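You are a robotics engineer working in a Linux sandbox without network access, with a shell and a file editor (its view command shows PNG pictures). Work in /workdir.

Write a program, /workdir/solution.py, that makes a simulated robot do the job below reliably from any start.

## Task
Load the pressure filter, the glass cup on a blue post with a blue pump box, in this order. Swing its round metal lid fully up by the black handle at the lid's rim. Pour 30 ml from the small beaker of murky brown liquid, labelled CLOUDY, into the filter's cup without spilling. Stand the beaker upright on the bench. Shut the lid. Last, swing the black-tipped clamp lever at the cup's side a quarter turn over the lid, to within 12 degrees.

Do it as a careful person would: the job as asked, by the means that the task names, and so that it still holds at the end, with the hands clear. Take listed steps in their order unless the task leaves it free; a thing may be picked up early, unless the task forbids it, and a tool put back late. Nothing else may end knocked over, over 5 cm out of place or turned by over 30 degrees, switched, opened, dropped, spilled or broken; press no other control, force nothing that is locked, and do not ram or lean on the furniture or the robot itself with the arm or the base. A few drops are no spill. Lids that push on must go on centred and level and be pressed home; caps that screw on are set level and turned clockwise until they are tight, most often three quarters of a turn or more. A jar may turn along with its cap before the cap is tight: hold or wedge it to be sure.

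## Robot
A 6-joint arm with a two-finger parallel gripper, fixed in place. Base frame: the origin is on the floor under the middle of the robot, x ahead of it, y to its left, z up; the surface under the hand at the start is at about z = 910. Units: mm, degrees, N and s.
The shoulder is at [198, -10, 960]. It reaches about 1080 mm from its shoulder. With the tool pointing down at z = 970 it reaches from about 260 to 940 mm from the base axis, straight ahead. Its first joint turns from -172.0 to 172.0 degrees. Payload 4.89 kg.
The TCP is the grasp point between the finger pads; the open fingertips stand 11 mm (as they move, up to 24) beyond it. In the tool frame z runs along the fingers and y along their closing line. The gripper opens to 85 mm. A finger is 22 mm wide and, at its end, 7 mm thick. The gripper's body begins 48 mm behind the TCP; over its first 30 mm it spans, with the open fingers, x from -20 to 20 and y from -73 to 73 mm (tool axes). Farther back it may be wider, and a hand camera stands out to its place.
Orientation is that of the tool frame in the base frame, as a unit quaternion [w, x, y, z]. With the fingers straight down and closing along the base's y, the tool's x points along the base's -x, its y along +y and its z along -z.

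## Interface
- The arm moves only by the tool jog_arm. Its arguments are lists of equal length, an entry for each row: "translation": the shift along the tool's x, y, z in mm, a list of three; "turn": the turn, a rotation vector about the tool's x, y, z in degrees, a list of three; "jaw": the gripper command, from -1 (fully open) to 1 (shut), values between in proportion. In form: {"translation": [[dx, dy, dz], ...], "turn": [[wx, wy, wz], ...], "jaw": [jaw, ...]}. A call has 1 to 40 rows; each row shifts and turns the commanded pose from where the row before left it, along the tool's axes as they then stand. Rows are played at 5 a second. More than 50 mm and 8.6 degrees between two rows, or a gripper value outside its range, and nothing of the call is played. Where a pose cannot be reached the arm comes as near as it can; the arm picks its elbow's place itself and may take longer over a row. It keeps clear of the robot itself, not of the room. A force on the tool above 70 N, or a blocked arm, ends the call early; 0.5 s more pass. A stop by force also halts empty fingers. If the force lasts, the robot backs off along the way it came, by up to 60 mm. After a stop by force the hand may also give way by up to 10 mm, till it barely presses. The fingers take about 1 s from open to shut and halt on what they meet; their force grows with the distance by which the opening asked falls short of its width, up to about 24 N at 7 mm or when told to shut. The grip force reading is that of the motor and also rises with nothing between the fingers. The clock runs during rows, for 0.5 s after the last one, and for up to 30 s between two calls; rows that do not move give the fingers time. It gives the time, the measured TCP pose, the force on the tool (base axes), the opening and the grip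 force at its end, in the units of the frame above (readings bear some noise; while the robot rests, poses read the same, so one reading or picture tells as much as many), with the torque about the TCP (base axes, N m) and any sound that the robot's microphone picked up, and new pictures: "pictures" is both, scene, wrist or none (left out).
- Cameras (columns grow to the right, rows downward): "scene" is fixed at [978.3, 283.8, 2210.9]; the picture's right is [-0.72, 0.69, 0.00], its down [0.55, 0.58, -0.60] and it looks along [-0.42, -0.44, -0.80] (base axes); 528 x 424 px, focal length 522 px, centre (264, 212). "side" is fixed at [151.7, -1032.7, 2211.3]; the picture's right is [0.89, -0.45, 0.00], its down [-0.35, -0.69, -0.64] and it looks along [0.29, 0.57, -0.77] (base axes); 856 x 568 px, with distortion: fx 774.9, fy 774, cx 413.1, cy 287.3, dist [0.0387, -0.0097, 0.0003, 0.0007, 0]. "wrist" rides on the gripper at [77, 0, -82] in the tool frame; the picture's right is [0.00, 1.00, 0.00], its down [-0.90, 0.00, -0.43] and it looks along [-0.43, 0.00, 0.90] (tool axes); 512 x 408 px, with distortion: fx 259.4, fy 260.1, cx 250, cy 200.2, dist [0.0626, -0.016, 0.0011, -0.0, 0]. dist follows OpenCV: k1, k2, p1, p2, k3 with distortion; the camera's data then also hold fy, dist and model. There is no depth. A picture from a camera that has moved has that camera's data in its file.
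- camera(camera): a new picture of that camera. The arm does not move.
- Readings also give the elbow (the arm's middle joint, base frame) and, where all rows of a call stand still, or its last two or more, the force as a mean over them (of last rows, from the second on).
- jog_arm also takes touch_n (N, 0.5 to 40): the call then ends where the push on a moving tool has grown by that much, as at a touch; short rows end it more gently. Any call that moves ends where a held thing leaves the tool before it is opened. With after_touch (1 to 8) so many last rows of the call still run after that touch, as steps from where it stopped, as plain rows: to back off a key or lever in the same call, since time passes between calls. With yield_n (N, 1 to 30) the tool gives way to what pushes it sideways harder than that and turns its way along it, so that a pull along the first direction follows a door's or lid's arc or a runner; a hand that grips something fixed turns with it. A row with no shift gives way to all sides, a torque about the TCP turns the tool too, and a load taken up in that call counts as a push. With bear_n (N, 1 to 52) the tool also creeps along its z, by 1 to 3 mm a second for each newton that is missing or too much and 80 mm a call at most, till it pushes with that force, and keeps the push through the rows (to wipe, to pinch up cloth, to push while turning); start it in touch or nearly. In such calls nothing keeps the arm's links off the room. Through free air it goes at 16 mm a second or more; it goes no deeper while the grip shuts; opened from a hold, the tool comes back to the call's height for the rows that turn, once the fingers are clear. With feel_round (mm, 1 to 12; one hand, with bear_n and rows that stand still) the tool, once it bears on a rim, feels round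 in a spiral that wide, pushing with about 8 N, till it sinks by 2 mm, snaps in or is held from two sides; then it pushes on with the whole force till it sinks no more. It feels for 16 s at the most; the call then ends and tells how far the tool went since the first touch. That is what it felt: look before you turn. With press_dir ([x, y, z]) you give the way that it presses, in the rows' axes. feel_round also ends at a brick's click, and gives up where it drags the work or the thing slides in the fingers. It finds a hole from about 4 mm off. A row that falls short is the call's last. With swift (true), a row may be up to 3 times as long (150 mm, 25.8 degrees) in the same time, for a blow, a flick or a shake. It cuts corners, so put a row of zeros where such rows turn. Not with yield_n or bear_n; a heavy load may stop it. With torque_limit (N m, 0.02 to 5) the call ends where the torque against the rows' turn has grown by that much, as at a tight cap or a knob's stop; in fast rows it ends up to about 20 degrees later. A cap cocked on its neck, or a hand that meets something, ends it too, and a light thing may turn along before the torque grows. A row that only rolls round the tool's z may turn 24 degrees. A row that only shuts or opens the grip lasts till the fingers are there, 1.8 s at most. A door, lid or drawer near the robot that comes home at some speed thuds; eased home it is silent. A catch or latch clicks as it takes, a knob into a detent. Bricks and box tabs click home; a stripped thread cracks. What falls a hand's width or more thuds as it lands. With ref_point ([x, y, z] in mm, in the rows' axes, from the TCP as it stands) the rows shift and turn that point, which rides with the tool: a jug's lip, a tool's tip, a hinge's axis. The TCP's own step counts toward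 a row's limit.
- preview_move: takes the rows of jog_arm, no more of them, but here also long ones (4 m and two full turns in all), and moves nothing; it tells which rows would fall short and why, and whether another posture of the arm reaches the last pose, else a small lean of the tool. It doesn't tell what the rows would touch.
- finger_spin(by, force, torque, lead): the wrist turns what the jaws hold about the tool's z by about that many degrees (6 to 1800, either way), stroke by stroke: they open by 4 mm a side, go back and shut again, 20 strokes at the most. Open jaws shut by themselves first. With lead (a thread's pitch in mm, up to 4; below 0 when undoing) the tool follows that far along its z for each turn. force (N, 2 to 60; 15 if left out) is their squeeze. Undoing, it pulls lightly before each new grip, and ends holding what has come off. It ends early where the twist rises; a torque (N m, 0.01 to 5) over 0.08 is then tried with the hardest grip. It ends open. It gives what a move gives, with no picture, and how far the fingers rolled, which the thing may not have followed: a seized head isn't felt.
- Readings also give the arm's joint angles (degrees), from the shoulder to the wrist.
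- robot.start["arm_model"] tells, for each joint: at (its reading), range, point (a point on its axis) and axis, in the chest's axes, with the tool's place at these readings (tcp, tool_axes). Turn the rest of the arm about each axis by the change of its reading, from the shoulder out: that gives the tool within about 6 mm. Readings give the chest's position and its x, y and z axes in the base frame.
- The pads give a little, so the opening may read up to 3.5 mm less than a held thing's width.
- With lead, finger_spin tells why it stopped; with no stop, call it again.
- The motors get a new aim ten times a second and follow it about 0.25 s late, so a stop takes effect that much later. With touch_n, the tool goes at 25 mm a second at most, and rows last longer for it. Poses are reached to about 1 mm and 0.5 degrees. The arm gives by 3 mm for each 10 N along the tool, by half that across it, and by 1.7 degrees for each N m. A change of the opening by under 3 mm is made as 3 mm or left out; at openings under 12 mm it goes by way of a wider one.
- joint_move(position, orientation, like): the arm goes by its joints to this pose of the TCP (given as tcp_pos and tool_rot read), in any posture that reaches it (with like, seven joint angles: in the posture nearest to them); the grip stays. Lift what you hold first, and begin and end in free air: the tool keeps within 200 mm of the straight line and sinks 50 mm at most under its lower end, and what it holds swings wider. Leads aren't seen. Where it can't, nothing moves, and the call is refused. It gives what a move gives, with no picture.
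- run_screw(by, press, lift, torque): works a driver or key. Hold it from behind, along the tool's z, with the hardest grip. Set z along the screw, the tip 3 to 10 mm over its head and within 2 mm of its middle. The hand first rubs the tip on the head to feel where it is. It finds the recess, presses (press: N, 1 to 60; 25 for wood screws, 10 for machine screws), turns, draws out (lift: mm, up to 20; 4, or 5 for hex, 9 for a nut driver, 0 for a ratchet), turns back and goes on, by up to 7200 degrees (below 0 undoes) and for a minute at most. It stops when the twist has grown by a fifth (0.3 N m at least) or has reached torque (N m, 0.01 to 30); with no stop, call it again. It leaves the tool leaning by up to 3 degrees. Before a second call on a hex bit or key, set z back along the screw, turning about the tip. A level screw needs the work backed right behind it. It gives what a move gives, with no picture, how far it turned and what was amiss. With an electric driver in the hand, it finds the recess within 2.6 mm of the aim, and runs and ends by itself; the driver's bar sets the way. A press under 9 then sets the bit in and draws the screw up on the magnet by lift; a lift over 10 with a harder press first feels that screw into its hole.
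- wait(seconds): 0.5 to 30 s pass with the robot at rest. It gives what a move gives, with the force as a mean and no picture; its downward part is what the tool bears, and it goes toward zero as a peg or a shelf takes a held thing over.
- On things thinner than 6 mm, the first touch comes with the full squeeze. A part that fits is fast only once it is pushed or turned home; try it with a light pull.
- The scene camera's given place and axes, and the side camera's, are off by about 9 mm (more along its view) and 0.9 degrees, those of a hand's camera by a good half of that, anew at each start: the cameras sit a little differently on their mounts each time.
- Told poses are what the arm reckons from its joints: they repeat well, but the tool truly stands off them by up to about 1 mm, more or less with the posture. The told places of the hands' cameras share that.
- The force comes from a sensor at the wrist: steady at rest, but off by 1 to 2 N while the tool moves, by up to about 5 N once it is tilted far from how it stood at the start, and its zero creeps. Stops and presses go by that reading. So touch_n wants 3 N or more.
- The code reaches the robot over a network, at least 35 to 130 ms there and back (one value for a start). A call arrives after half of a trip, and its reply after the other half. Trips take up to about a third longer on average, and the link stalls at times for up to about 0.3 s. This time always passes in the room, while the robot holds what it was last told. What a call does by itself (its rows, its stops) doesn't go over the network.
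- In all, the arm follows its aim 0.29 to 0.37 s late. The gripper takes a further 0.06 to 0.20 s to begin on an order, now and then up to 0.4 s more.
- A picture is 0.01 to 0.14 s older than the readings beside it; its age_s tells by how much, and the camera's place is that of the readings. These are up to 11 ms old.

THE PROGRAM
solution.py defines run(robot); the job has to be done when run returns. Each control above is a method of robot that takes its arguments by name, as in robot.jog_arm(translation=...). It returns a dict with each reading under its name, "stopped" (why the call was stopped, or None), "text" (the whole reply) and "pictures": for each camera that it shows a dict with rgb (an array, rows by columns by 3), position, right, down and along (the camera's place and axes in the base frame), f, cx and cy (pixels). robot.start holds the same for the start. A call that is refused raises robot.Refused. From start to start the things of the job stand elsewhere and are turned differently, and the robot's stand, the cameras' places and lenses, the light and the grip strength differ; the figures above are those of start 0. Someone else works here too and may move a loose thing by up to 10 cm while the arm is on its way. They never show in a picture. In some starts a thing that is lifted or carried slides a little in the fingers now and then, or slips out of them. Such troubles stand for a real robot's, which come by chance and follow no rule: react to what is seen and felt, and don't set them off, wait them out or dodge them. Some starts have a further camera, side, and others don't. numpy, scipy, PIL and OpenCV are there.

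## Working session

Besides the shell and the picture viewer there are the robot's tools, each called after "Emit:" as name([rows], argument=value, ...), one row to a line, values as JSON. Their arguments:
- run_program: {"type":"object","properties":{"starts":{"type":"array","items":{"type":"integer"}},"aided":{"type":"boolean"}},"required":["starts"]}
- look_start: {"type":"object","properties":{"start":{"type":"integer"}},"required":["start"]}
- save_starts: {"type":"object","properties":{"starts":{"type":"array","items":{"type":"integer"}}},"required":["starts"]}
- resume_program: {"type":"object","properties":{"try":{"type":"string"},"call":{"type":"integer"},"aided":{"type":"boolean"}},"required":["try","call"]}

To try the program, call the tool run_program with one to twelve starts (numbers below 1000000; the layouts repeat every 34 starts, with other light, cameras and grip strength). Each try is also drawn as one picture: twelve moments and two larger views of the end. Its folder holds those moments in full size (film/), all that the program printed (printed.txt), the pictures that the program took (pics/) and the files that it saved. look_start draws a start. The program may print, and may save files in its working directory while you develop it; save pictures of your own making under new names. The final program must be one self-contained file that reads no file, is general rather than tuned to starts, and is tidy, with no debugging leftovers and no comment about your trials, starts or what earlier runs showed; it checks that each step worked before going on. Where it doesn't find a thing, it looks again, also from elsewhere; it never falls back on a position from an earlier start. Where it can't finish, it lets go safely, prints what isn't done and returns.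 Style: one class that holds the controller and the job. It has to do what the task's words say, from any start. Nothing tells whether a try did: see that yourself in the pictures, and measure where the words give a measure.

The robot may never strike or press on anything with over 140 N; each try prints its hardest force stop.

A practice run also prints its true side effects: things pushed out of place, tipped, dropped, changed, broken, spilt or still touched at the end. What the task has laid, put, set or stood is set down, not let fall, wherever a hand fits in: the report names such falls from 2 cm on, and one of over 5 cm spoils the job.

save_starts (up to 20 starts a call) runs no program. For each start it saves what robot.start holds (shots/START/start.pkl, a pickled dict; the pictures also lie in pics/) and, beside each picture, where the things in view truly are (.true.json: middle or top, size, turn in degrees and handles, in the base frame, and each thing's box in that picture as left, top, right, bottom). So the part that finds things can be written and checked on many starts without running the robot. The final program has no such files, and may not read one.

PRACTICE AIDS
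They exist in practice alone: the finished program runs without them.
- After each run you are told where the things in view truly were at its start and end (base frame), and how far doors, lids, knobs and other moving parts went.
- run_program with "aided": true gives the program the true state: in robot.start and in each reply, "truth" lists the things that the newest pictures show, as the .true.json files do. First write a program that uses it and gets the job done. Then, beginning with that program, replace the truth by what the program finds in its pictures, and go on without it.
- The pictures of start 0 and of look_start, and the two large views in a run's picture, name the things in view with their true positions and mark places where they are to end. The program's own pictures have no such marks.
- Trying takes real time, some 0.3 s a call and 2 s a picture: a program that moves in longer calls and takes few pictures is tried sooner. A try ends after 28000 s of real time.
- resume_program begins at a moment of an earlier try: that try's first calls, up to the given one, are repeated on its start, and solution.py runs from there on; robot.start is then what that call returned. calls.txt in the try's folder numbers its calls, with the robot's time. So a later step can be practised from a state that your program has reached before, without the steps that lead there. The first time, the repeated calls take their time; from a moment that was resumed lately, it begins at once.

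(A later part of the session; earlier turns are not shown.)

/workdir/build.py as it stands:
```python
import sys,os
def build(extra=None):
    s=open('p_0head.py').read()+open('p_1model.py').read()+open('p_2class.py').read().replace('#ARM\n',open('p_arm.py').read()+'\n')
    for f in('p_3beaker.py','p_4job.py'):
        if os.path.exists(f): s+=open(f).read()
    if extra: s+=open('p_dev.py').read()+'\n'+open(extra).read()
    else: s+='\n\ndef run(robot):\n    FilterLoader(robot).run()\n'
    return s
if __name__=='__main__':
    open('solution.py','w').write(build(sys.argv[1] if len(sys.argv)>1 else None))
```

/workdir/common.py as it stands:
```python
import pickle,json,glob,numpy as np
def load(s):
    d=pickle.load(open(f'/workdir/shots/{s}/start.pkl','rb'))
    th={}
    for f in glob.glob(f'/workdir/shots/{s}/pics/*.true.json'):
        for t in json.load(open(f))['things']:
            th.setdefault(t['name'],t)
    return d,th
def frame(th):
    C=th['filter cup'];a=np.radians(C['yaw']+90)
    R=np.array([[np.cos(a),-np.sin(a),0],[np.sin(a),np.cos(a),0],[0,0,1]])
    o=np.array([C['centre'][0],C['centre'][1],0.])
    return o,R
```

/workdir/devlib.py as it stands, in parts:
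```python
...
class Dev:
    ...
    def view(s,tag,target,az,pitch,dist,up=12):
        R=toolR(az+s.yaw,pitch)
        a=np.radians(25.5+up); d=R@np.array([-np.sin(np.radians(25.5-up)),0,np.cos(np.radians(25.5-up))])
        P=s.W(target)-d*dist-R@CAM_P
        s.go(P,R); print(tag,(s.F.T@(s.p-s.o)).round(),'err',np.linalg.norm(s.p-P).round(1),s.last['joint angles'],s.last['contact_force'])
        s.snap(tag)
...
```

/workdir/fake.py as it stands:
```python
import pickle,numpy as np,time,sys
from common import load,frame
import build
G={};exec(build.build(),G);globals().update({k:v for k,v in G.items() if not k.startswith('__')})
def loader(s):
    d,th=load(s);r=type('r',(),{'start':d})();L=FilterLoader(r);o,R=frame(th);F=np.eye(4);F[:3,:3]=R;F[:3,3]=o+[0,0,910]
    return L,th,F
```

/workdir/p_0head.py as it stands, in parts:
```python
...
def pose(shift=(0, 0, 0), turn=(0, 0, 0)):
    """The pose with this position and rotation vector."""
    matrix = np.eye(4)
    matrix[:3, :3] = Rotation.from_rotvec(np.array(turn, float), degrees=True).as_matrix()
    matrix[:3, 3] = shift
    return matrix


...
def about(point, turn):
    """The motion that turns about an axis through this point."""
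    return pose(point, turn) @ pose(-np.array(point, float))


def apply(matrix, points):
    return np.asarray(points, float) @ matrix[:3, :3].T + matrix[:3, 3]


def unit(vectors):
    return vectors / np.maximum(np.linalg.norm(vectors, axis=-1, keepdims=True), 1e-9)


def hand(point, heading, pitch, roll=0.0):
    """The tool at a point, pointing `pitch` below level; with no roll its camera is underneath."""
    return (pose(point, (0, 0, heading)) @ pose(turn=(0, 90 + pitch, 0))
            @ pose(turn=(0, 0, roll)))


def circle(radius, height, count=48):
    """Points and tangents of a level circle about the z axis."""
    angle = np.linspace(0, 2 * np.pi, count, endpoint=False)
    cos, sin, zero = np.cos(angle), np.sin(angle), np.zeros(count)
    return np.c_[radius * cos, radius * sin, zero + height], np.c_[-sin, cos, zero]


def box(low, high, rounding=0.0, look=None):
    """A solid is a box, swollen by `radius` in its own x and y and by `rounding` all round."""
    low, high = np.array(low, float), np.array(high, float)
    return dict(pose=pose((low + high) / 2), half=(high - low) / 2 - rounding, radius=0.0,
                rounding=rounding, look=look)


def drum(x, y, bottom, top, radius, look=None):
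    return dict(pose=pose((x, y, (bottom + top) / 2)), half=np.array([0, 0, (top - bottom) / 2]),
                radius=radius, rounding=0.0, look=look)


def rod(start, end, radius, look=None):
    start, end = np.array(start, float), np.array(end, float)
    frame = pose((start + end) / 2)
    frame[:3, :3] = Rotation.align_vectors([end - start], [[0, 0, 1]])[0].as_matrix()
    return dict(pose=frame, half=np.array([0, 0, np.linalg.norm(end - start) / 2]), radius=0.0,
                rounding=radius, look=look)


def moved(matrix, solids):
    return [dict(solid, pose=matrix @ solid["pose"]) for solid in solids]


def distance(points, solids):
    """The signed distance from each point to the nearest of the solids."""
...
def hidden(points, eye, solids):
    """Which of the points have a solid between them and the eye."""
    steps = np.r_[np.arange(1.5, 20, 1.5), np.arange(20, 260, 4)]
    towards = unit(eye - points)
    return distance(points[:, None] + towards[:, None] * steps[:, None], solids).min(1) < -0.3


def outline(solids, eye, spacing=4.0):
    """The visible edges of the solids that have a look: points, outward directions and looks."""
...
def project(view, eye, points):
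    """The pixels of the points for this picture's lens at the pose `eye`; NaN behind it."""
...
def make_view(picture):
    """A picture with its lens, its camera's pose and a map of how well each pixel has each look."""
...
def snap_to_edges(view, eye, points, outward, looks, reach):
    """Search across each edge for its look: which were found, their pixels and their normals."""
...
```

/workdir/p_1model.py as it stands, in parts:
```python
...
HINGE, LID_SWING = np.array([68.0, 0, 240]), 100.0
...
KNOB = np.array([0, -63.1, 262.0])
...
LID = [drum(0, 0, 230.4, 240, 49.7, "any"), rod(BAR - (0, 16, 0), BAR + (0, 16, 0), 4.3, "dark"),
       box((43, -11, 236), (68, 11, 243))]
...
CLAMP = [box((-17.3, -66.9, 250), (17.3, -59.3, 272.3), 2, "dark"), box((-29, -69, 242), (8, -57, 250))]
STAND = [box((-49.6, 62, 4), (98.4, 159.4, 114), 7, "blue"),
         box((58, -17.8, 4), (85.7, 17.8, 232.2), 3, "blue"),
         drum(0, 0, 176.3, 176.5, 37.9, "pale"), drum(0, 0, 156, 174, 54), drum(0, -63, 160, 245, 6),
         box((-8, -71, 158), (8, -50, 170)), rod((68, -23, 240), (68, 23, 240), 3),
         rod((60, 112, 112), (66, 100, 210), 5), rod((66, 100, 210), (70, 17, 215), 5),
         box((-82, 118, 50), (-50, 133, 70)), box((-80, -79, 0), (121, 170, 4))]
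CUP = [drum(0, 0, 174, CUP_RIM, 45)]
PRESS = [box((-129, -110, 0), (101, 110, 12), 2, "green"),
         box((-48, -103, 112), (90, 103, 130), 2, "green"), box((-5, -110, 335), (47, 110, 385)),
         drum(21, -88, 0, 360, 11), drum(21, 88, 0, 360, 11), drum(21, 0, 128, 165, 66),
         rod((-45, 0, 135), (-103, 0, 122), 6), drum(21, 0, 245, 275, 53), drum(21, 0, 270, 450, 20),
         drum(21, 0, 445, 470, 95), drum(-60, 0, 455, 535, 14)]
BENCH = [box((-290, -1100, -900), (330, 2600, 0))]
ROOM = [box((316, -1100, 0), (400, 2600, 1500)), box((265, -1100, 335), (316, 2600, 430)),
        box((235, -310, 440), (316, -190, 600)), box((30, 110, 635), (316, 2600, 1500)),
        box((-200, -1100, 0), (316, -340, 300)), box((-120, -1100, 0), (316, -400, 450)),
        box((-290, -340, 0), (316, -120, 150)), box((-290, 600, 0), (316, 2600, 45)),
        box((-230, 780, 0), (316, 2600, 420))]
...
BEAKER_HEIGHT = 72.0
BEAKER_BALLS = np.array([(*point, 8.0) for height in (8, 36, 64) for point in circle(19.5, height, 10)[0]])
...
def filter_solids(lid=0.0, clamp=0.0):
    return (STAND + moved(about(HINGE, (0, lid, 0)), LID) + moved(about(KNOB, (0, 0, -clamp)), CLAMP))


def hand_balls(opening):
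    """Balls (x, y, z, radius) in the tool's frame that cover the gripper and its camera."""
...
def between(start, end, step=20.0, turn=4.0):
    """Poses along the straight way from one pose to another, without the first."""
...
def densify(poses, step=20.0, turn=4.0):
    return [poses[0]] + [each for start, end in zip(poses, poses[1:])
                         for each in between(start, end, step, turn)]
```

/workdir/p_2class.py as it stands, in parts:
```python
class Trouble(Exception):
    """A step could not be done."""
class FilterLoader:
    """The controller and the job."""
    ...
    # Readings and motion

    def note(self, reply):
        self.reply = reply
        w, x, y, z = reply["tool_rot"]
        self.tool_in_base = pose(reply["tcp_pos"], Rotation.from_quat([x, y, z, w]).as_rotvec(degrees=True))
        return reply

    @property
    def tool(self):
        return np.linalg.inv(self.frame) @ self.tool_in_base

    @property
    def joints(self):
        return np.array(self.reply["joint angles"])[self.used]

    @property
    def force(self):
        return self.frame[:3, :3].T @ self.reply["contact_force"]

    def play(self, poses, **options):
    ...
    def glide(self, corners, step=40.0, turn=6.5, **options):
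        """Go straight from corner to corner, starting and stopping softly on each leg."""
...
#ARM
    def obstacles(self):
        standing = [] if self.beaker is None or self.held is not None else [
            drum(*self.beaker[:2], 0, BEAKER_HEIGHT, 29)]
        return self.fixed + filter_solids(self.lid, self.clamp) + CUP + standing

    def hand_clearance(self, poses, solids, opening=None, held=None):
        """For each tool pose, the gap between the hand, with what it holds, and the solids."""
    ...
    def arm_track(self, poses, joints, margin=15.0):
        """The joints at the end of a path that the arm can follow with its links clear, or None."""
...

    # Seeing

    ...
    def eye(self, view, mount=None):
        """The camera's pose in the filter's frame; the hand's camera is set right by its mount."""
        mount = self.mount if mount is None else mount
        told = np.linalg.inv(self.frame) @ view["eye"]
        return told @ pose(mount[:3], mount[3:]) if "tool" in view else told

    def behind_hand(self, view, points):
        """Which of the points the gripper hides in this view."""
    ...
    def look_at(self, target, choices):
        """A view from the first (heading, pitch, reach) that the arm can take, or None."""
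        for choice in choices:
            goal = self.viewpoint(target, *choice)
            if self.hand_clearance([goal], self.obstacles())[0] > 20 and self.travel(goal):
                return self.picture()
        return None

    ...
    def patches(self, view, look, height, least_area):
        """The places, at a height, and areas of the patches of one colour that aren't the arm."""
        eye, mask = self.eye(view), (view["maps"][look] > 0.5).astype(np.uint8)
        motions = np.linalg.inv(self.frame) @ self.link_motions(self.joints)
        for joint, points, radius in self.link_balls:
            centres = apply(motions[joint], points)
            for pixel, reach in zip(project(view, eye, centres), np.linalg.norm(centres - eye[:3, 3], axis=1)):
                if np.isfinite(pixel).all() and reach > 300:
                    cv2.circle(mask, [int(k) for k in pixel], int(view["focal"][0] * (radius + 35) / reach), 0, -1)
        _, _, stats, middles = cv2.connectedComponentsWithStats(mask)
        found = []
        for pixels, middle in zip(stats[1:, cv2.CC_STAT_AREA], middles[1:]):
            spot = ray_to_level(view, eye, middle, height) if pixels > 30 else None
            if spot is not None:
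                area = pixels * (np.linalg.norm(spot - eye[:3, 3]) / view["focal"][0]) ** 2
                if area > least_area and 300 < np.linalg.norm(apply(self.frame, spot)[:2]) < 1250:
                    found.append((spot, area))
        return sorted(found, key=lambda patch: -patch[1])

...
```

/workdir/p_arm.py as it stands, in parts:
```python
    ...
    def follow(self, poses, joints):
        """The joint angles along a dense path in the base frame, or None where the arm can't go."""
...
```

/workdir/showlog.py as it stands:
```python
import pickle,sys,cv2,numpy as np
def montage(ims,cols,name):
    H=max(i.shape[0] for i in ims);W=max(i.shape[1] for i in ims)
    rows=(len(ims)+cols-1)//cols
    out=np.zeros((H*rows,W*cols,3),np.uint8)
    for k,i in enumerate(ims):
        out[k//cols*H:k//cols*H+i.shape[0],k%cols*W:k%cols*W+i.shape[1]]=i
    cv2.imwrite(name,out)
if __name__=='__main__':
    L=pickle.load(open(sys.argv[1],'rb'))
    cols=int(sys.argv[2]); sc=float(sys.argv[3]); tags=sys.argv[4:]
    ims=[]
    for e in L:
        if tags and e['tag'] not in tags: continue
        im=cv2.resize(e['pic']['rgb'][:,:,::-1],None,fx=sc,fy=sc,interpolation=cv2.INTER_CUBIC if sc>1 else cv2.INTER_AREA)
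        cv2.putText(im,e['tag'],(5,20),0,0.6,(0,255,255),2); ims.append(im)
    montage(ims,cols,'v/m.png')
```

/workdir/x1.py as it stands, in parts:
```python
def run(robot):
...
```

```bash
cd /workdir
python3 showlog.py runs/004_start4/log.pkl 3 1 0_survey 5_look_over; cp v/m.png v/m1.png; python3 showlog.py runs/004_start16/log.pkl 2 1 5_look_over 6_near; python3 -c "
import cv2,numpy as np
a,b=cv2.imread('v/m1.png'),cv2.imread('v/m.png');cv2.imwrite('v/m.png',np.vstack([a[:,:1024],b]))"
cat > t4.py <<'E'
from fake import *
for s in range(34):
    L,th,F=loader(s);L.frame=F;L.fixed=BENCH+ROOM+moved(pose((0,460,0)),PRESS);L.lid=100
    B=apply(np.linalg.inv(F),th['small beaker']['centre']);B[2]=40
    sol=[x for x in L.obstacles() if x is not BENCH[0]]
    J=L.arm_track([L.tool,hand((-260,150,380),0,65)],L.joints)
    out=[]
    for p in (45,50,55,60,70):
        good=[]
        for h in range(-75,91,15):
            g=hand(B,h,p);pre=g@pose((0,0,-85));up=pose((0,0,100))@g
            c=L.hand_clearance(densify([pre,g,up]),sol,opening=76).min()
            if c>8 and J is not None:
                ok=L.arm_track([hand((-260,150,380),0,65),pose((0,0,200))@pre],J,margin=-999)
                if ok is not None and L.arm_track([pose((0,0,1))@pre,pre,g,up],L.follow([F@x for x in densify([pose((0,0,200))@pre,pre])],ok)[-1] if L.follow([F@x for x in densify([pose((0,0,200))@pre,pre])],ok) else ok,margin=8) is not None: good.append(h)
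        out.append((p,good if len(good)<4 else f'{good[0]}..{good[-1]}'))
    print(s,B[:2].round(),out)
E
time python3 t4.py
```

```text
0 [-262.  308.] [(45, '-75..90'), (50, '-75..90'), (55, '-75..90'), (60, '-75..90'), (70, '-75..90')]
1 [-181.  430.] [(45, '-30..90'), (50, '-30..90'), (55, '-15..90'), (60, '-15..90'), (70, '-15..90')]
2 [-190.  434.] [(45, '-60..90'), (50, '-60..90'), (55, '-60..90'), (60, '-60..90'), (70, '-75..90')]
3 [ 21. 277.] [(45, [15, 30]), (50, [15, 30, 45]), (55, [15, 30, 45]), (60, [15, 30, 45]), (70, [15, 30])]
4 [128. 325.] [(45, []), (50, []), (55, []), (60, []), (70, [90])]
5 [-66. 313.] [(45, '15..75'), (50, '15..75'), (55, '15..75'), (60, '15..75'), (70, '15..90')]
6 [-252.  431.] [(45, '-15..90'), (50, '-15..90'), (55, '-15..90'), (60, '-15..90'), (70, '-15..90')]
7 [-121.  231.] [(45, '-75..30'), (50, '-75..75'), (55, '-75..90'), (60, '-75..90'), (70, '-75..90')]
8 [-129.  222.] [(45, '-60..30'), (50, '-75..45'), (55, '-75..90'), (60, '-75..90'), (70, '-75..90')]
9 [-175.  410.] [(45, '-30..90'), (50, '-45..90'), (55, '-45..90'), (60, '-45..90'), (70, '-45..90')]
10 [-115.  185.] [(45, '-75..30'), (50, '-75..30'), (55, '-75..15'), (60, '-75..15'), (70, '-75..15')]
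11 [-191.  399.] [(45, '-75..90'), (50, '-75..90'), (55, '-75..90'), (60, '-75..90'), (70, '-75..90')]
12 [-110.  179.] [(45, '-75..0'), (50, '-75..0'), (55, '-75..0'), (60, '-75..0'), (70, '-75..0')]
13 [ 53. 287.] [(45, [15]), (50, [15]), (55, [15]), (60, []), (70, [])]
14 [-183.  452.] [(45, '-45..90'), (50, '-60..90'), (55, '-60..90'), (60, '-60..90'), (70, '-75..90')]
15 [ 77. 303.] [(45, []), (50, []), (55, []), (60, [45]), (70, [45, 60])]
16 [-211.  442.] [(45, '-15..90'), (50, '-15..90'), (55, '0..90'), (60, '0..90'), (70, '15..90')]
17 [-254.  407.] [(45, '-30..90'), (50, '-30..90'), (55, '-30..90'), (60, '-30..90'), (70, '-30..90')]
18 [146. 235.] [(45, [-15]), (50, [-15]), (55, [-15]), (60, [-15, 15]), (70, [-15, 0, 15])]
19 [-198.  463.] [(45, '-45..90'), (50, '-45..90'), (55, '-60..90'), (60, '-60..90'), (70, '-75..90')]
20 [-237.  491.] [(45, '-45..90'), (50, '-45..90'), (55, '-45..90'), (60, '-45..90'), (70, '-60..90')]
21 [ -3. 279.] [(45, [15, 30, 45]), (50, [15, 30, 45]), (55, [15, 30, 45]), (60, [15, 30, 45]), (70, [15, 30, 45])]
22 [-124.  189.] [(45, '-45..30'), (50, '-45..30'), (55, '-60..30'), (60, '-60..30'), (70, '-60..75')]
23 [-13. 227.] [(45, [-30, -15]), (50, '-60..-15'), (55, [-60, -45, -30]), (60, [-60, -45, -30]), (70, [-60, -45, -30])]
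24 [-133.  197.] [(45, '-60..30'), (50, '-60..90'), (55, '-60..90'), (60, '-75..90'), (70, '-75..90')]
25 [-212.  517.] [(45, '-30..90'), (50, '-30..90'), (55, '-30..90'), (60, '-45..90'), (70, '-45..90')]
26 [-203.  354.] [(45, '-75..90'), (50, '-75..90'), (55, '-75..90'), (60, '-75..90'), (70, '-75..90')]
27 [156. 237.] [(45, []), (50, []), (55, [-15]), (60, [-15]), (70, [-15])]
28 [  8. 305.] [(45, [45]), (50, [45]), (55, [45]), (60, [45]), (70, [45])]
29 [-178.  505.] [(45, '-15..75'), (50, '-30..75'), (55, '-30..60'), (60, '-45..60'), (70, '-60..60')]
30 [-235.  394.] [(45, '-45..90'), (50, '-45..90'), (55, '-45..90'), (60, '-45..90'), (70, '-60..90')]
31 [119. 240.] [(45, [-15]), (50, [-15]), (55, [-15]), (60, [-15]), (70, [-15])]
32 [-83. 269.] [(45, '-45..60'), (50, '-45..75'), (55, '-45..75'), (60, '-45..75'), (70, '-75..90')]
33 [-24. 204.] [(45, [-60]), (50, [-60]), (55, [-60]), (60, [-60]), (70, [-75, -60])]
real	0m36.613s
user	0m35.019s
sys	0m0.220s
```

View /workdir/v/m.png

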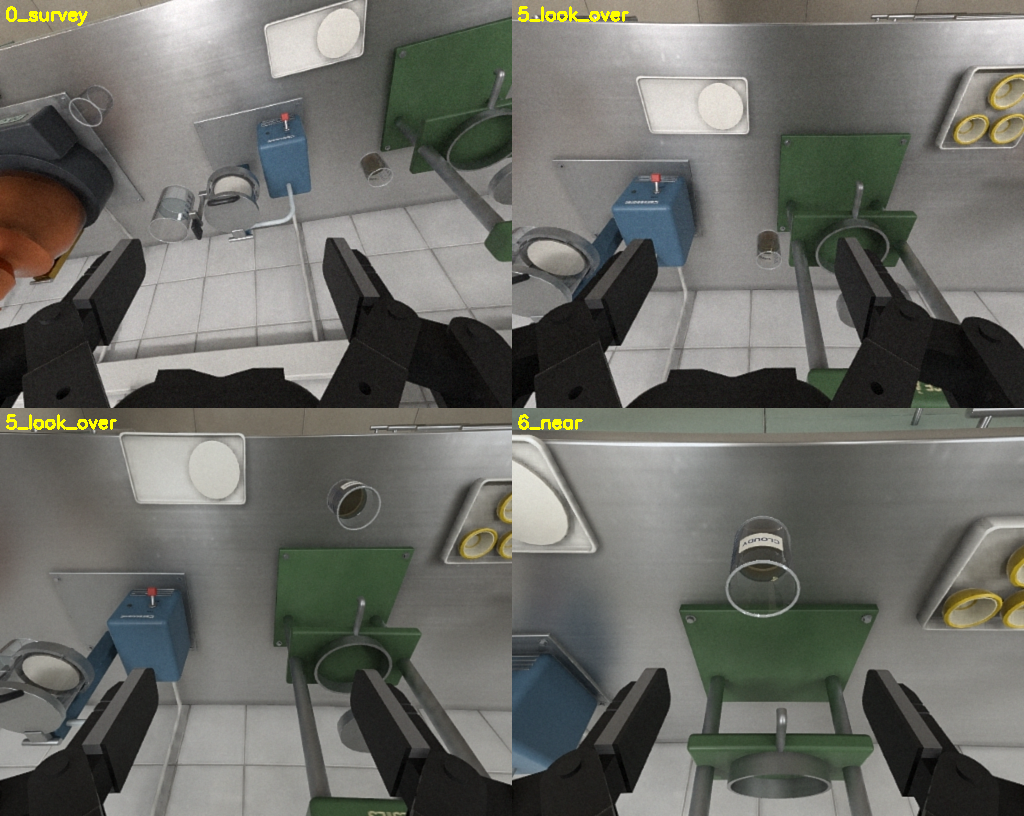

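```bash
cd /workdir; cat > logs.py <<'E'
from fake import *
from showlog import montage
from scipy.spatial.transform import Rotation
import cv2
def getviews(run,F=None,mount=None):
    Lg=pickle.load(open(f'runs/{run}/log.pkl','rb'));s=int(run.split('start')[1])
    L,th,Ft=loader(s%34);L.frame=Lg[-1].get('frame',Ft) if F is None else F;L.mount=np.array(mount) if mount is not None else Lg[-1]['mount']
    V={}
    for e in Lg:
        L.note(e['last']);V[e['tag']]=dict(make_view(e['pic']),tool=L.tool_in_base,opening=e['last']['width'],raw=e['pic']['rgb'],e=e)
    L.fixed=BENCH+ROOM+moved(pose((0,460,0)),PRESS)
    return L,V,th,Ft
def overlay(L,v,pts,sc=1.,col=(0,0,255),im=None,eye=None):
    if im is None: im=cv2.resize(v['raw'][:,:,::-1],None,fx=sc,fy=sc,interpolation=cv2.INTER_CUBIC)
    for a in project(v,L.eye(v) if eye is None else eye,pts):
        if np.isfinite(a).all(): cv2.circle(im,tuple(((a+.5)*sc).clip(-99,9999).astype(int).tolist()),1,col,-1)
    return im
E
cat > t5.py <<'E'
from logs import *
sets=[]
L,V,_,F=getviews('003_start1',mount=[.36,6.88,-.89,.13+.11,.26-.11,-.2]);sets+=[(L,V[t]) for t in('bfar','b80','b55','b45','r45','r80')]
for r in('004_start4','004_start16'):
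    L,V,_,F=getviews(r);sets+=[(L,v) for t,v in V.items() if t[0] in '0567']
P=dict(x0=-129,x1=101,y0=-110,y1=110,z1=12,cx0=-45,cx1=85,cy=103,cz0=112,cz1=130,colx=21,coly=88,colr=11,bowl=60,bz=160,pr=53,pz0=245,pz1=275)
def model(P):
    g=type('o',(),P)
    return moved(pose((0,460,0)),[box((g.x0,g.y0,0),(g.x1,g.y1,g.z1),2,'green'),box((g.cx0,-g.cy,g.cz0),(g.cx1,g.cy,g.cz1),2,'green'),drum(g.colx,-g.coly,5,360,g.colr,'any'),drum(g.colx,g.coly,5,360,g.colr,'any'),drum(g.colx,0,128,g.bz,g.bowl,'any'),drum(g.colx,0,g.pz0,g.pz1,g.pr,'any'),box((-5,-110,335),(47,110,385))])
for reach in(12,9,6,4,3,3):
    rows=[];rhs=[];S=model(P)
    for L,v in sets:
        e=L.eye(v);p,o,k=outline(S,e[:3,3],3);seen,f,uv,n=snap_to_edges(v,e,p,o,k,reach);f&=~L.behind_hand(v,p)&~hidden(p,e[:3,3],filter_solids())
        p,o,uv,n=p[f],o[f],uv[f],n[f];u0=project(v,e,p);rhs.append(((uv-u0)*n).sum(1));px=((project(v,e,p+.1*o)-u0)*n).sum(1)/.1
        q=p+.5*o;d0=distance(q,S);J=[]
        for k in P:
            Q=dict(P);Q[k]+=.05;J.append(-(distance(q,model(Q))-d0)/.05*px)
        rows.append(np.array(J).T)
    J=np.vstack(rows);r=np.concatenate(rhs);w=1/(1+(r/(reach/3))**2)
    d=np.linalg.solve(J.T@(J*w[:,None])+.3*np.eye(len(P)),J.T@(w*r))
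    for k,x in zip(P,d):P[k]=round(float(P[k]+x),1)
print(P,np.median(np.abs(r)))
montage([overlay(L,v,outline(model(P),L.eye(v)[:3,3],3)[0]) for L,v in (sets[0],sets[5],sets[7])],3,'v/m.png')
E
python3 t5.py
```

```text
{'x0': -130.1, 'x1': 99.3, 'y0': -114.9, 'y1': 115.3, 'z1': 12.5, 'cx0': -41.1, 'cx1': 79.9, 'cy': 98.8, 'cz0': 113.4, 'cz1': 130.6, 'colx': 19.6, 'coly': 88.0, 'colr': 10.6, 'bowl': 58.3, 'bz': 151.9, 'pr': 47.7, 'pz0': 241.4, 'pz1': 274.9} 0.5421988368034582
```

View /workdir/v/m.png

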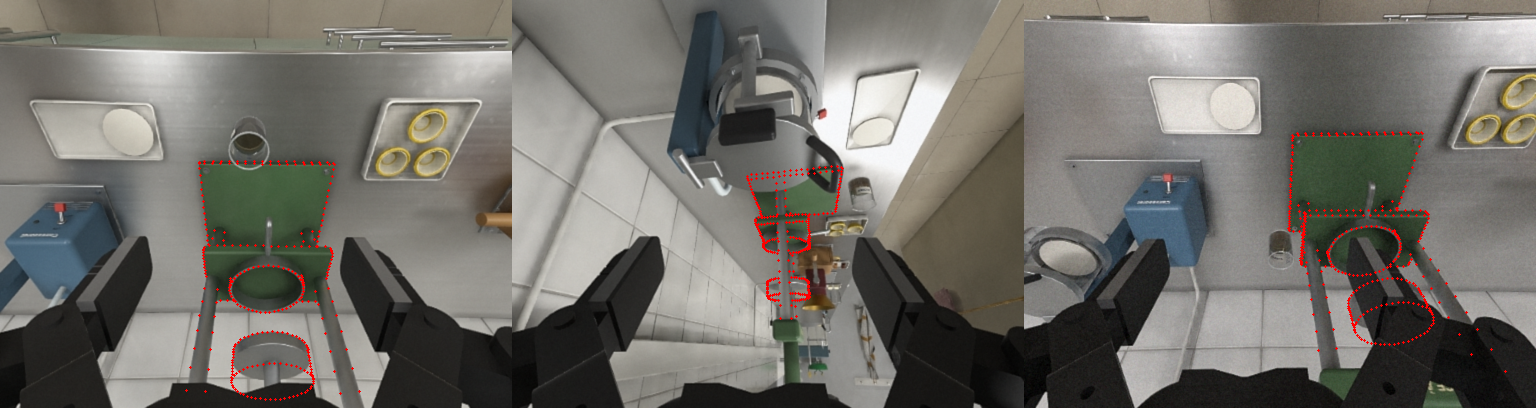

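```bash
cd /workdir; cat > p_arm.py <<'E'
    def read_arm_model(self):
        """Keep the arm's lengths and its joints' limits."""
        model = self.robot.start["arm_model"]
        used = [i for i, axis in enumerate(model["axis"]) if np.any(axis)]
        foot, shoulder, elbow, wrist1, wrist2, _ = np.array(model["point"])[used]
        side, along = np.array(model["axis"])[used[1]], np.array(model["tool_axes"])[2]
        self.foot = foot + self.robot.start["chest position"]
        self.limits = np.array(model["range"])[used]
        self.offsets = [(point - foot) @ side for point in (shoulder, elbow, wrist2)]
        self.lengths = [np.linalg.norm(np.cross(elbow - shoulder, side)), np.linalg.norm(wrist1 - elbow),
                        np.linalg.norm(np.cross(model["tcp"] - wrist2, along)), (model["tcp"] - wrist2) @ along]

    def arm(self, poses):
        """For each tool pose: whether it is in reach, the joint angles, and balls round the links."""
        poses = self.frame @ np.array(poses)
        upper, fore, link, tool = self.lengths
        up, along = np.array([0.0, 0, 1]), poses[:, :3, 2]
        wrist3 = poses[:, :3, 3] - tool * along
        x, y, _ = (wrist3 - self.foot).T
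        swing = np.arctan2(y, x) - np.arcsin(np.minimum(self.offsets[2] / np.hypot(x, y), 1))
        out = np.c_[np.cos(swing), np.sin(swing), 0 * swing]
        side = np.cross(up, out)
        lead = unit(np.cross(along, side))
        wrist2 = wrist3 - link * lead
        forward, high = ((wrist2 - self.foot) * out).sum(1), wrist2[:, 2] - self.foot[2]
        bend = np.arccos(((forward ** 2 + high ** 2 - upper ** 2 - fore ** 2) / (2 * upper * fore)).clip(-1, 1))
        lean = np.arctan2(forward, high) - np.arctan2(fore * np.sin(bend), upper + fore * np.cos(bend))
        joints = np.degrees(np.c_[
            swing, lean, bend, lean + bend + np.arctan2(lead[:, 2], (lead * out).sum(1)),
            np.arccos((side * along).sum(1)),
            np.arctan2((lead * poses[:, :3, 1]).sum(1), -(lead * poses[:, :3, 0]).sum(1))])
        spare = np.array([5, 5, 12, 5, 15, 5])
        fine = ((joints > self.limits[:, 0] + spare) & (joints < self.limits[:, 1] - spare)).all(1)
        fine &= (joints[:, 4] > 25) & (np.hypot(x, y) > 220)
        shoulder = self.foot + self.offsets[0] * side
        raised = shoulder + upper * (np.sin(lean)[:, None] * out + np.cos(lean)[:, None] * up)
        elbow = raised + (self.offsets[1] - self.offsets[0]) * side
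        wrist1 = wrist2 + (self.offsets[1] - self.offsets[2]) * side
        spans = [(shoulder, raised, 8, 62), (elbow, wrist1, 10, 48), (wrist1 - 20 * side, wrist2, 5, 47),
                 (wrist2 - 20 * lead, wrist3, 5, 47), (wrist3 - 20 * along, wrist3 + 45 * along, 3, 46),
                 (wrist3 + 65 * along, wrist3 + 90 * along, 2, 43)]
        centres = np.concatenate([np.linspace(a, b, count, axis=1) for a, b, count, _ in spans], 1)
        radii = np.concatenate([[radius] * count for _, _, count, radius in spans])
        return fine, joints, apply(np.linalg.inv(self.frame), centres), radii

    def obstacles(self, lid=True, beaker=True):
        """What the arm keeps clear of, if need be without the thing that it is to handle."""
        solids = self.fixed + CUP + STAND + moved(about(KNOB, (0, 0, -self.clamp)), CLAMP)
        if lid:
            solids += moved(about(HINGE, (0, self.lid, 0)), LID)
        if beaker and self.beaker is not None and self.held is None:
            solids += [drum(*self.beaker[:2], 0, BEAKER_HEIGHT, 28)]
        return solids

    def clearance(self, poses, solids, opening=None, held=None):
        """For each tool pose, the least gap of arm, hand and load; far below 0 if out of reach."""
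        poses = np.array(poses)
        balls = hand_balls(self.opening if opening is None else opening)
        if held is not None:
            balls = np.r_[balls, np.c_[apply(held, BEAKER_BALLS[:, :3]), BEAKER_BALLS[:, 3]]]
        fine, _, centres, radii = self.arm(poses)
        centres = np.concatenate([centres, balls[:, :3] @ poses[:, :3, :3].transpose(0, 2, 1)
                                  + poses[:, None, :3, 3]], 1)
        gaps = (distance(centres, solids) - np.r_[radii + 3, balls[:, 3]]).min(1)
        return np.where(fine, gaps, -999.0)

    def route(self, start, goal, held=None, opening=None):
        """The corners of a clear way from one pose to another, or None; a load stays upright."""
        solids, random = self.obstacles(), np.random.default_rng(0)
        gaps = self.clearance([start, goal], solids, opening, held)

        def clear(a, b):
            poses = np.array([a] + between(a, b, 10 if margin < 20 else 20, 3))
            wanted = np.full(len(poses), float(margin))
            for end, gap in zip((start, goal), gaps):
                away = np.linalg.norm(poses[:, :3, 3] - end[:3, 3], axis=1)
                wanted = np.minimum(wanted, gap - max(0.2 * gap, 1) + 0.004 * margin * away)
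            return (np.abs(np.diff(self.arm(poses)[1], axis=0)).max() < 25
                    and np.all(self.clearance(poses[::-4], solids, opening, held) >= wanted[::-4])
                    and np.all(self.clearance(poses, solids, opening, held) >= wanted))

        for margin, rounds in ((28, 150), (14, 400), (7, 600)):
            if clear(start, goal):
                return [goal]
            trees = [[start]], [[goal]]
            for attempt in range(rounds):
                tree, other = trees[attempt % 2], trees[1 - attempt % 2]
                branch = tree[random.integers(len(tree))]
                shift = random.normal((-0.5, 0, 0.6), 0.8) * random.choice([30, 60, 110])
                via = about(branch[-1][:3, 3], (0, 0, random.normal(0, 14))) @ branch[-1]
                via = pose(shift) @ via @ pose(turn=(0, random.normal(0, 8) if held is None else 0, 0))
                if not clear(branch[-1], via):
                    continue
                tree.append(branch + [via])
                near = sorted(other, key=lambda way: np.linalg.norm(way[-1][:3, 3] - via[:3, 3]))
                for way in near[:2] + other[:1]:
                    if clear(via, way[-1]):
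                        corners = (tree[-1] + way[::-1])[::-1 if attempt % 2 else 1]
                        kept = [0]
                        while kept[-1] < len(corners) - 1:
                            kept.append(next(k for k in range(len(corners) - 1, kept[-1], -1)
                                             if k == kept[-1] + 1 or clear(corners[kept[-1]], corners[k])))
                        return [corners[k] for k in kept[1:]]
        return None

    def travel(self, goal):
        """Go to a pose by a clear way; False, with nothing moved, if there is none."""
        if self.clearance([goal], self.obstacles(), held=self.held)[0] < 2:
            return False
        corners = self.route(self.tool, goal, self.held)
        if corners is None:
            return False
        pace = {} if self.held is None else dict(step=28.0, turn=6.0)
        if not self.glide(corners, **pace):
            raise Trouble(f"the arm did not get through on its way ({self.reply['stopped']})")
        return True
E
python3 - <<'E'
s=open('p_2class.py').read()
a=s.index("    def obstacles(self)");b=s.index("    # Seeing")
s=s[:a]+s[b:]
s=s.replace('''    @property
    def joints(self):
        return np.array(self.reply["joint angles"])[self.used]

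''','')
s=s.replace("self.hand_clearance([goal], self.obstacles())[0] > 20","self.clearance([goal], self.obstacles())[0] > 12")
a=s.index("        motions = np.linalg.inv(self.frame) @ self.link_motions");b=s.index("        _, _, stats, middles")
s=s[:a]+'''        _, _, (centres,), radii = self.arm([self.tool])
        for pixel, reach, radius in zip(project(view, eye, centres),
                                        np.linalg.norm(centres - eye[:3, 3], axis=1), radii):
            if np.isfinite(pixel).all() and reach > 300:
                size = view["focal"][0] * (radius + 35) / reach
                cv2.circle(mask, [int(k) for k in pixel], int(size), 0, -1)
'''+s[b:]
open('p_2class.py','w').write(s)
s=open('p_1model.py').read()
a=s.index("PRESS = [");b=s.index("BENCH = [")
s=s[:a]+'''PRESS = [box((-130, -115, 0), (100, 115, 12.5), 2, "green"),
         box((-41, -99.5, 113), (80, 99.5, 131), 2, "green"), box((-5, -112, 335), (47, 112, 385)),
         drum(20, -88, 5, 360, 10.6, "any"), drum(20, 88, 5, 360, 10.6, "any"), drum(20, 0, 128, 160, 60),
         rod((-45, 0, 135), (-103, 0, 122), 6), drum(20, 0, 241, 275, 50), drum(20, 0, 270, 450, 20),
         drum(20, 0, 445, 470, 95), drum(-60, 0, 455, 535, 14)]
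'''+s[b:]
open('p_1model.py','w').write(s)
E
cat > t4.py <<'E'
from fake import *
Lg=pickle.load(open('runs/003_start1/log.pkl','rb'));L,th,F=loader(1)
print([np.abs(L.note(e['last']) and L.arm([L.tool])[1][0]-np.delete(e['last']['joint angles'],2)).max().round(1).item() for e in Lg])
for s in (3,4,13,15,18,27,28,31,33,23):
    L,th,F=loader(s);L.frame=F;L.fixed=BENCH+ROOM+moved(pose((0,460,0)),PRESS);L.lid=100
    B=apply(np.linalg.inv(F),th['small beaker']['centre']);B[2]=42
    sol=[x for x in L.obstacles() if x is not BENCH[0]]
    out=[];H=np.arange(-120,121,3);best=(-1e9,)
    for p in (35,40,45,50,55,60,65,70,80):
        g=[hand(B,h,p) for h in H];c=L.clearance(g,sol,opening=68);c=np.minimum(c,L.clearance(g,BENCH,opening=68))
        out.append(f'{p}:{H[c.argmax()]}={c.max():.0f}')
        if p<=60 and c.max()>best[0]:best=(c.max(),g[c.argmax()])
    t=time.time();L.opening=68;r=L.route(hand((-215,300,380),0,80),best[1]@pose((0,0,-45)));t1=time.time()-t
    held=np.linalg.inv(best[1])@pose((*B[:2],0));L.opening=50
    up=pose((0,0,15))@best[1];goal=about(up[:3,3],(0,0,-np.degrees(np.arctan2(up[1,2],up[0,2]))-90))@up;goal[:3,3]=(-15,70,285)
    t=time.time();r2=L.route(up,goal,held)
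    print(s,B[:2].round(),*out,'|',r and len(r),round(t1,1),r2 and len(r2),round(time.time()-t,1))
E
time python3 t4.py
```

```text
[0.4, 0.1, 0.1, 0.1, 0.1, 0.1, 0.1, 0.1, 0.1, 0.1, 0.1, 0.1, 0.1]
3 [ 21. 277.] 35:-18=3 40:-6=14 45:12=24 50:12=23 55:15=23 60:18=23 65:21=23 70:21=23 80:21=19 | 1 0.0 2 0.2
4 [128. 325.] 35:12=3 40:33=14 45:39=14 50:42=12 55:45=11 60:48=11 65:96=13 70:99=22 80:99=21 | 2 0.1 2 0.1
13 [ 53. 287.] 35:15=3 40:30=12 45:9=12 50:15=17 55:12=12 60:15=11 65:12=8 70:12=7 80:24=10 | 1 0.0 2 0.0
15 [ 77. 303.] 35:18=3 40:36=14 45:51=18 50:51=19 55:51=19 60:48=19 65:48=19 70:48=18 80:51=16 | 1 0.0 2 0.0
18 [146. 235.] 35:-120=3 40:-120=14 45:-120=24 50:-120=23 55:-120=23 60:-24=23 65:-27=23 70:-33=23 80:-120=24 | 1 0.0 3 4.0
27 [156. 237.] 35:18=-16 40:15=-8 45:12=-5 50:-24=6 55:-21=22 60:-24=23 65:-120=23 70:-120=23 80:-99=24 | 2 0.1 3 0.5
28 [  8. 305.] 35:-6=3 40:39=14 45:45=15 50:42=15 55:39=15 60:39=15 65:39=15 70:39=13 80:45=9 | 1 0.0 2 0.0
31 [119. 240.] 35:-27=3 40:-24=14 45:-21=24 50:-21=23 55:-21=23 60:-21=23 65:-24=23 70:-33=23 80:-120=24 | 2 0.1 3 0.1
33 [-24. 204.] 35:-66=3 40:-63=12 45:-69=16 50:-75=21 55:-75=21 60:-78=22 65:-75=22 70:-69=19 80:-51=9 | 1 0.0 2 0.1
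23 [-13. 227.] 35:-48=3 40:-42=14 45:-42=24 50:-51=23 55:-60=23 60:-60=23 65:-60=23 70:-57=23 80:-60=24 | 1 0.0 3 0.1
real	0m8.336s
user	0m7.189s
sys	0m0.161s
```

```bash
cd /workdir
cat > t6.py <<'E'
from logs import *
from scipy.optimize import least_squares
L,V,th,F=getviews('003_start1',mount=[.36,6.88,-.89,.13+.11,.26-.11,-.2]);S1=[(L,V[t],0) for t in('b80','b55','b45')]
L,V,th,F=getviews('004_start16');S2=[(L,v,1) for t,v in V.items() if t[0] in '67']
B=[np.array([-181,430,0.]),apply(np.linalg.inv(L.frame),th['small beaker']['centre'])*[1,1,0]]
x=np.array([26,71,24.5,1.5,0,0,0,0.])
def ring(x,k,i): 
    p,t=circle(x[2*k],x[2*k+1],72);return p+B[i]+[x[4+2*i],x[5+2*i],0],t
for reach in(4,3,2):
    M=[]
    for L,v,i in S1+S2:
        e=L.eye(v)
        for k in(0,1):
            p,t=ring(x,k,i);o=unit(np.cross(t,p-e[:3,3]));seen,f,uv,n=snap_to_edges(v,e,p,o,np.array(['line']*72),reach)
            if k: f&=((p-B[i])[:,:2]@unit((e[:3,3]-B[i])[:2]))>8
            M.append((v,e,k,i,f,uv,n))
    s=least_squares(lambda x:np.concatenate([((project(v,e,ring(x,k,i)[0])-uv)*n).sum(1)[f] for v,e,k,i,f,uv,n in M]),x,loss='soft_l1',f_scale=.5);x=s.x
    print(x.round(2),np.median(np.abs(s.fun)),[m[4].sum().item() for m in M])
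ims=[]
for L,v,i in (S1[0],S1[2],S2[1]):
    im=overlay(L,v,np.r_[ring(x,0,i)[0][::2],ring(x,1,i)[0][::2]],4);c=((project(v,L.eye(v),B[i]+[0,0,40])+.5)*4).astype(int);ims.append(im[c[1]-330:c[1]+330,c[0]-250:c[0]+250][::-1,::-1])
montage(ims,3,'v/m.png')
E
python3 t6.py
```

```text
[ 2.746e+01  7.182e+01  2.597e+01  2.160e+00 -3.000e-02 -5.000e-02
  5.700e-01  1.600e-01] 0.15535982886133937 [72, 23, 72, 29, 72, 28, 72, 22, 72, 29]
[ 2.748e+01  7.179e+01  2.587e+01  2.020e+00 -2.000e-02 -4.000e-02
  5.700e-01  1.700e-01] 0.16282223919795089 [72, 23, 72, 29, 72, 29, 72, 22, 72, 29]
[ 2.748e+01  7.179e+01  2.589e+01  2.040e+00 -1.000e-02 -4.000e-02
  5.700e-01  1.700e-01] 0.1615035794576965 [72, 23, 72, 29, 72, 29, 72, 23, 72, 29]
```

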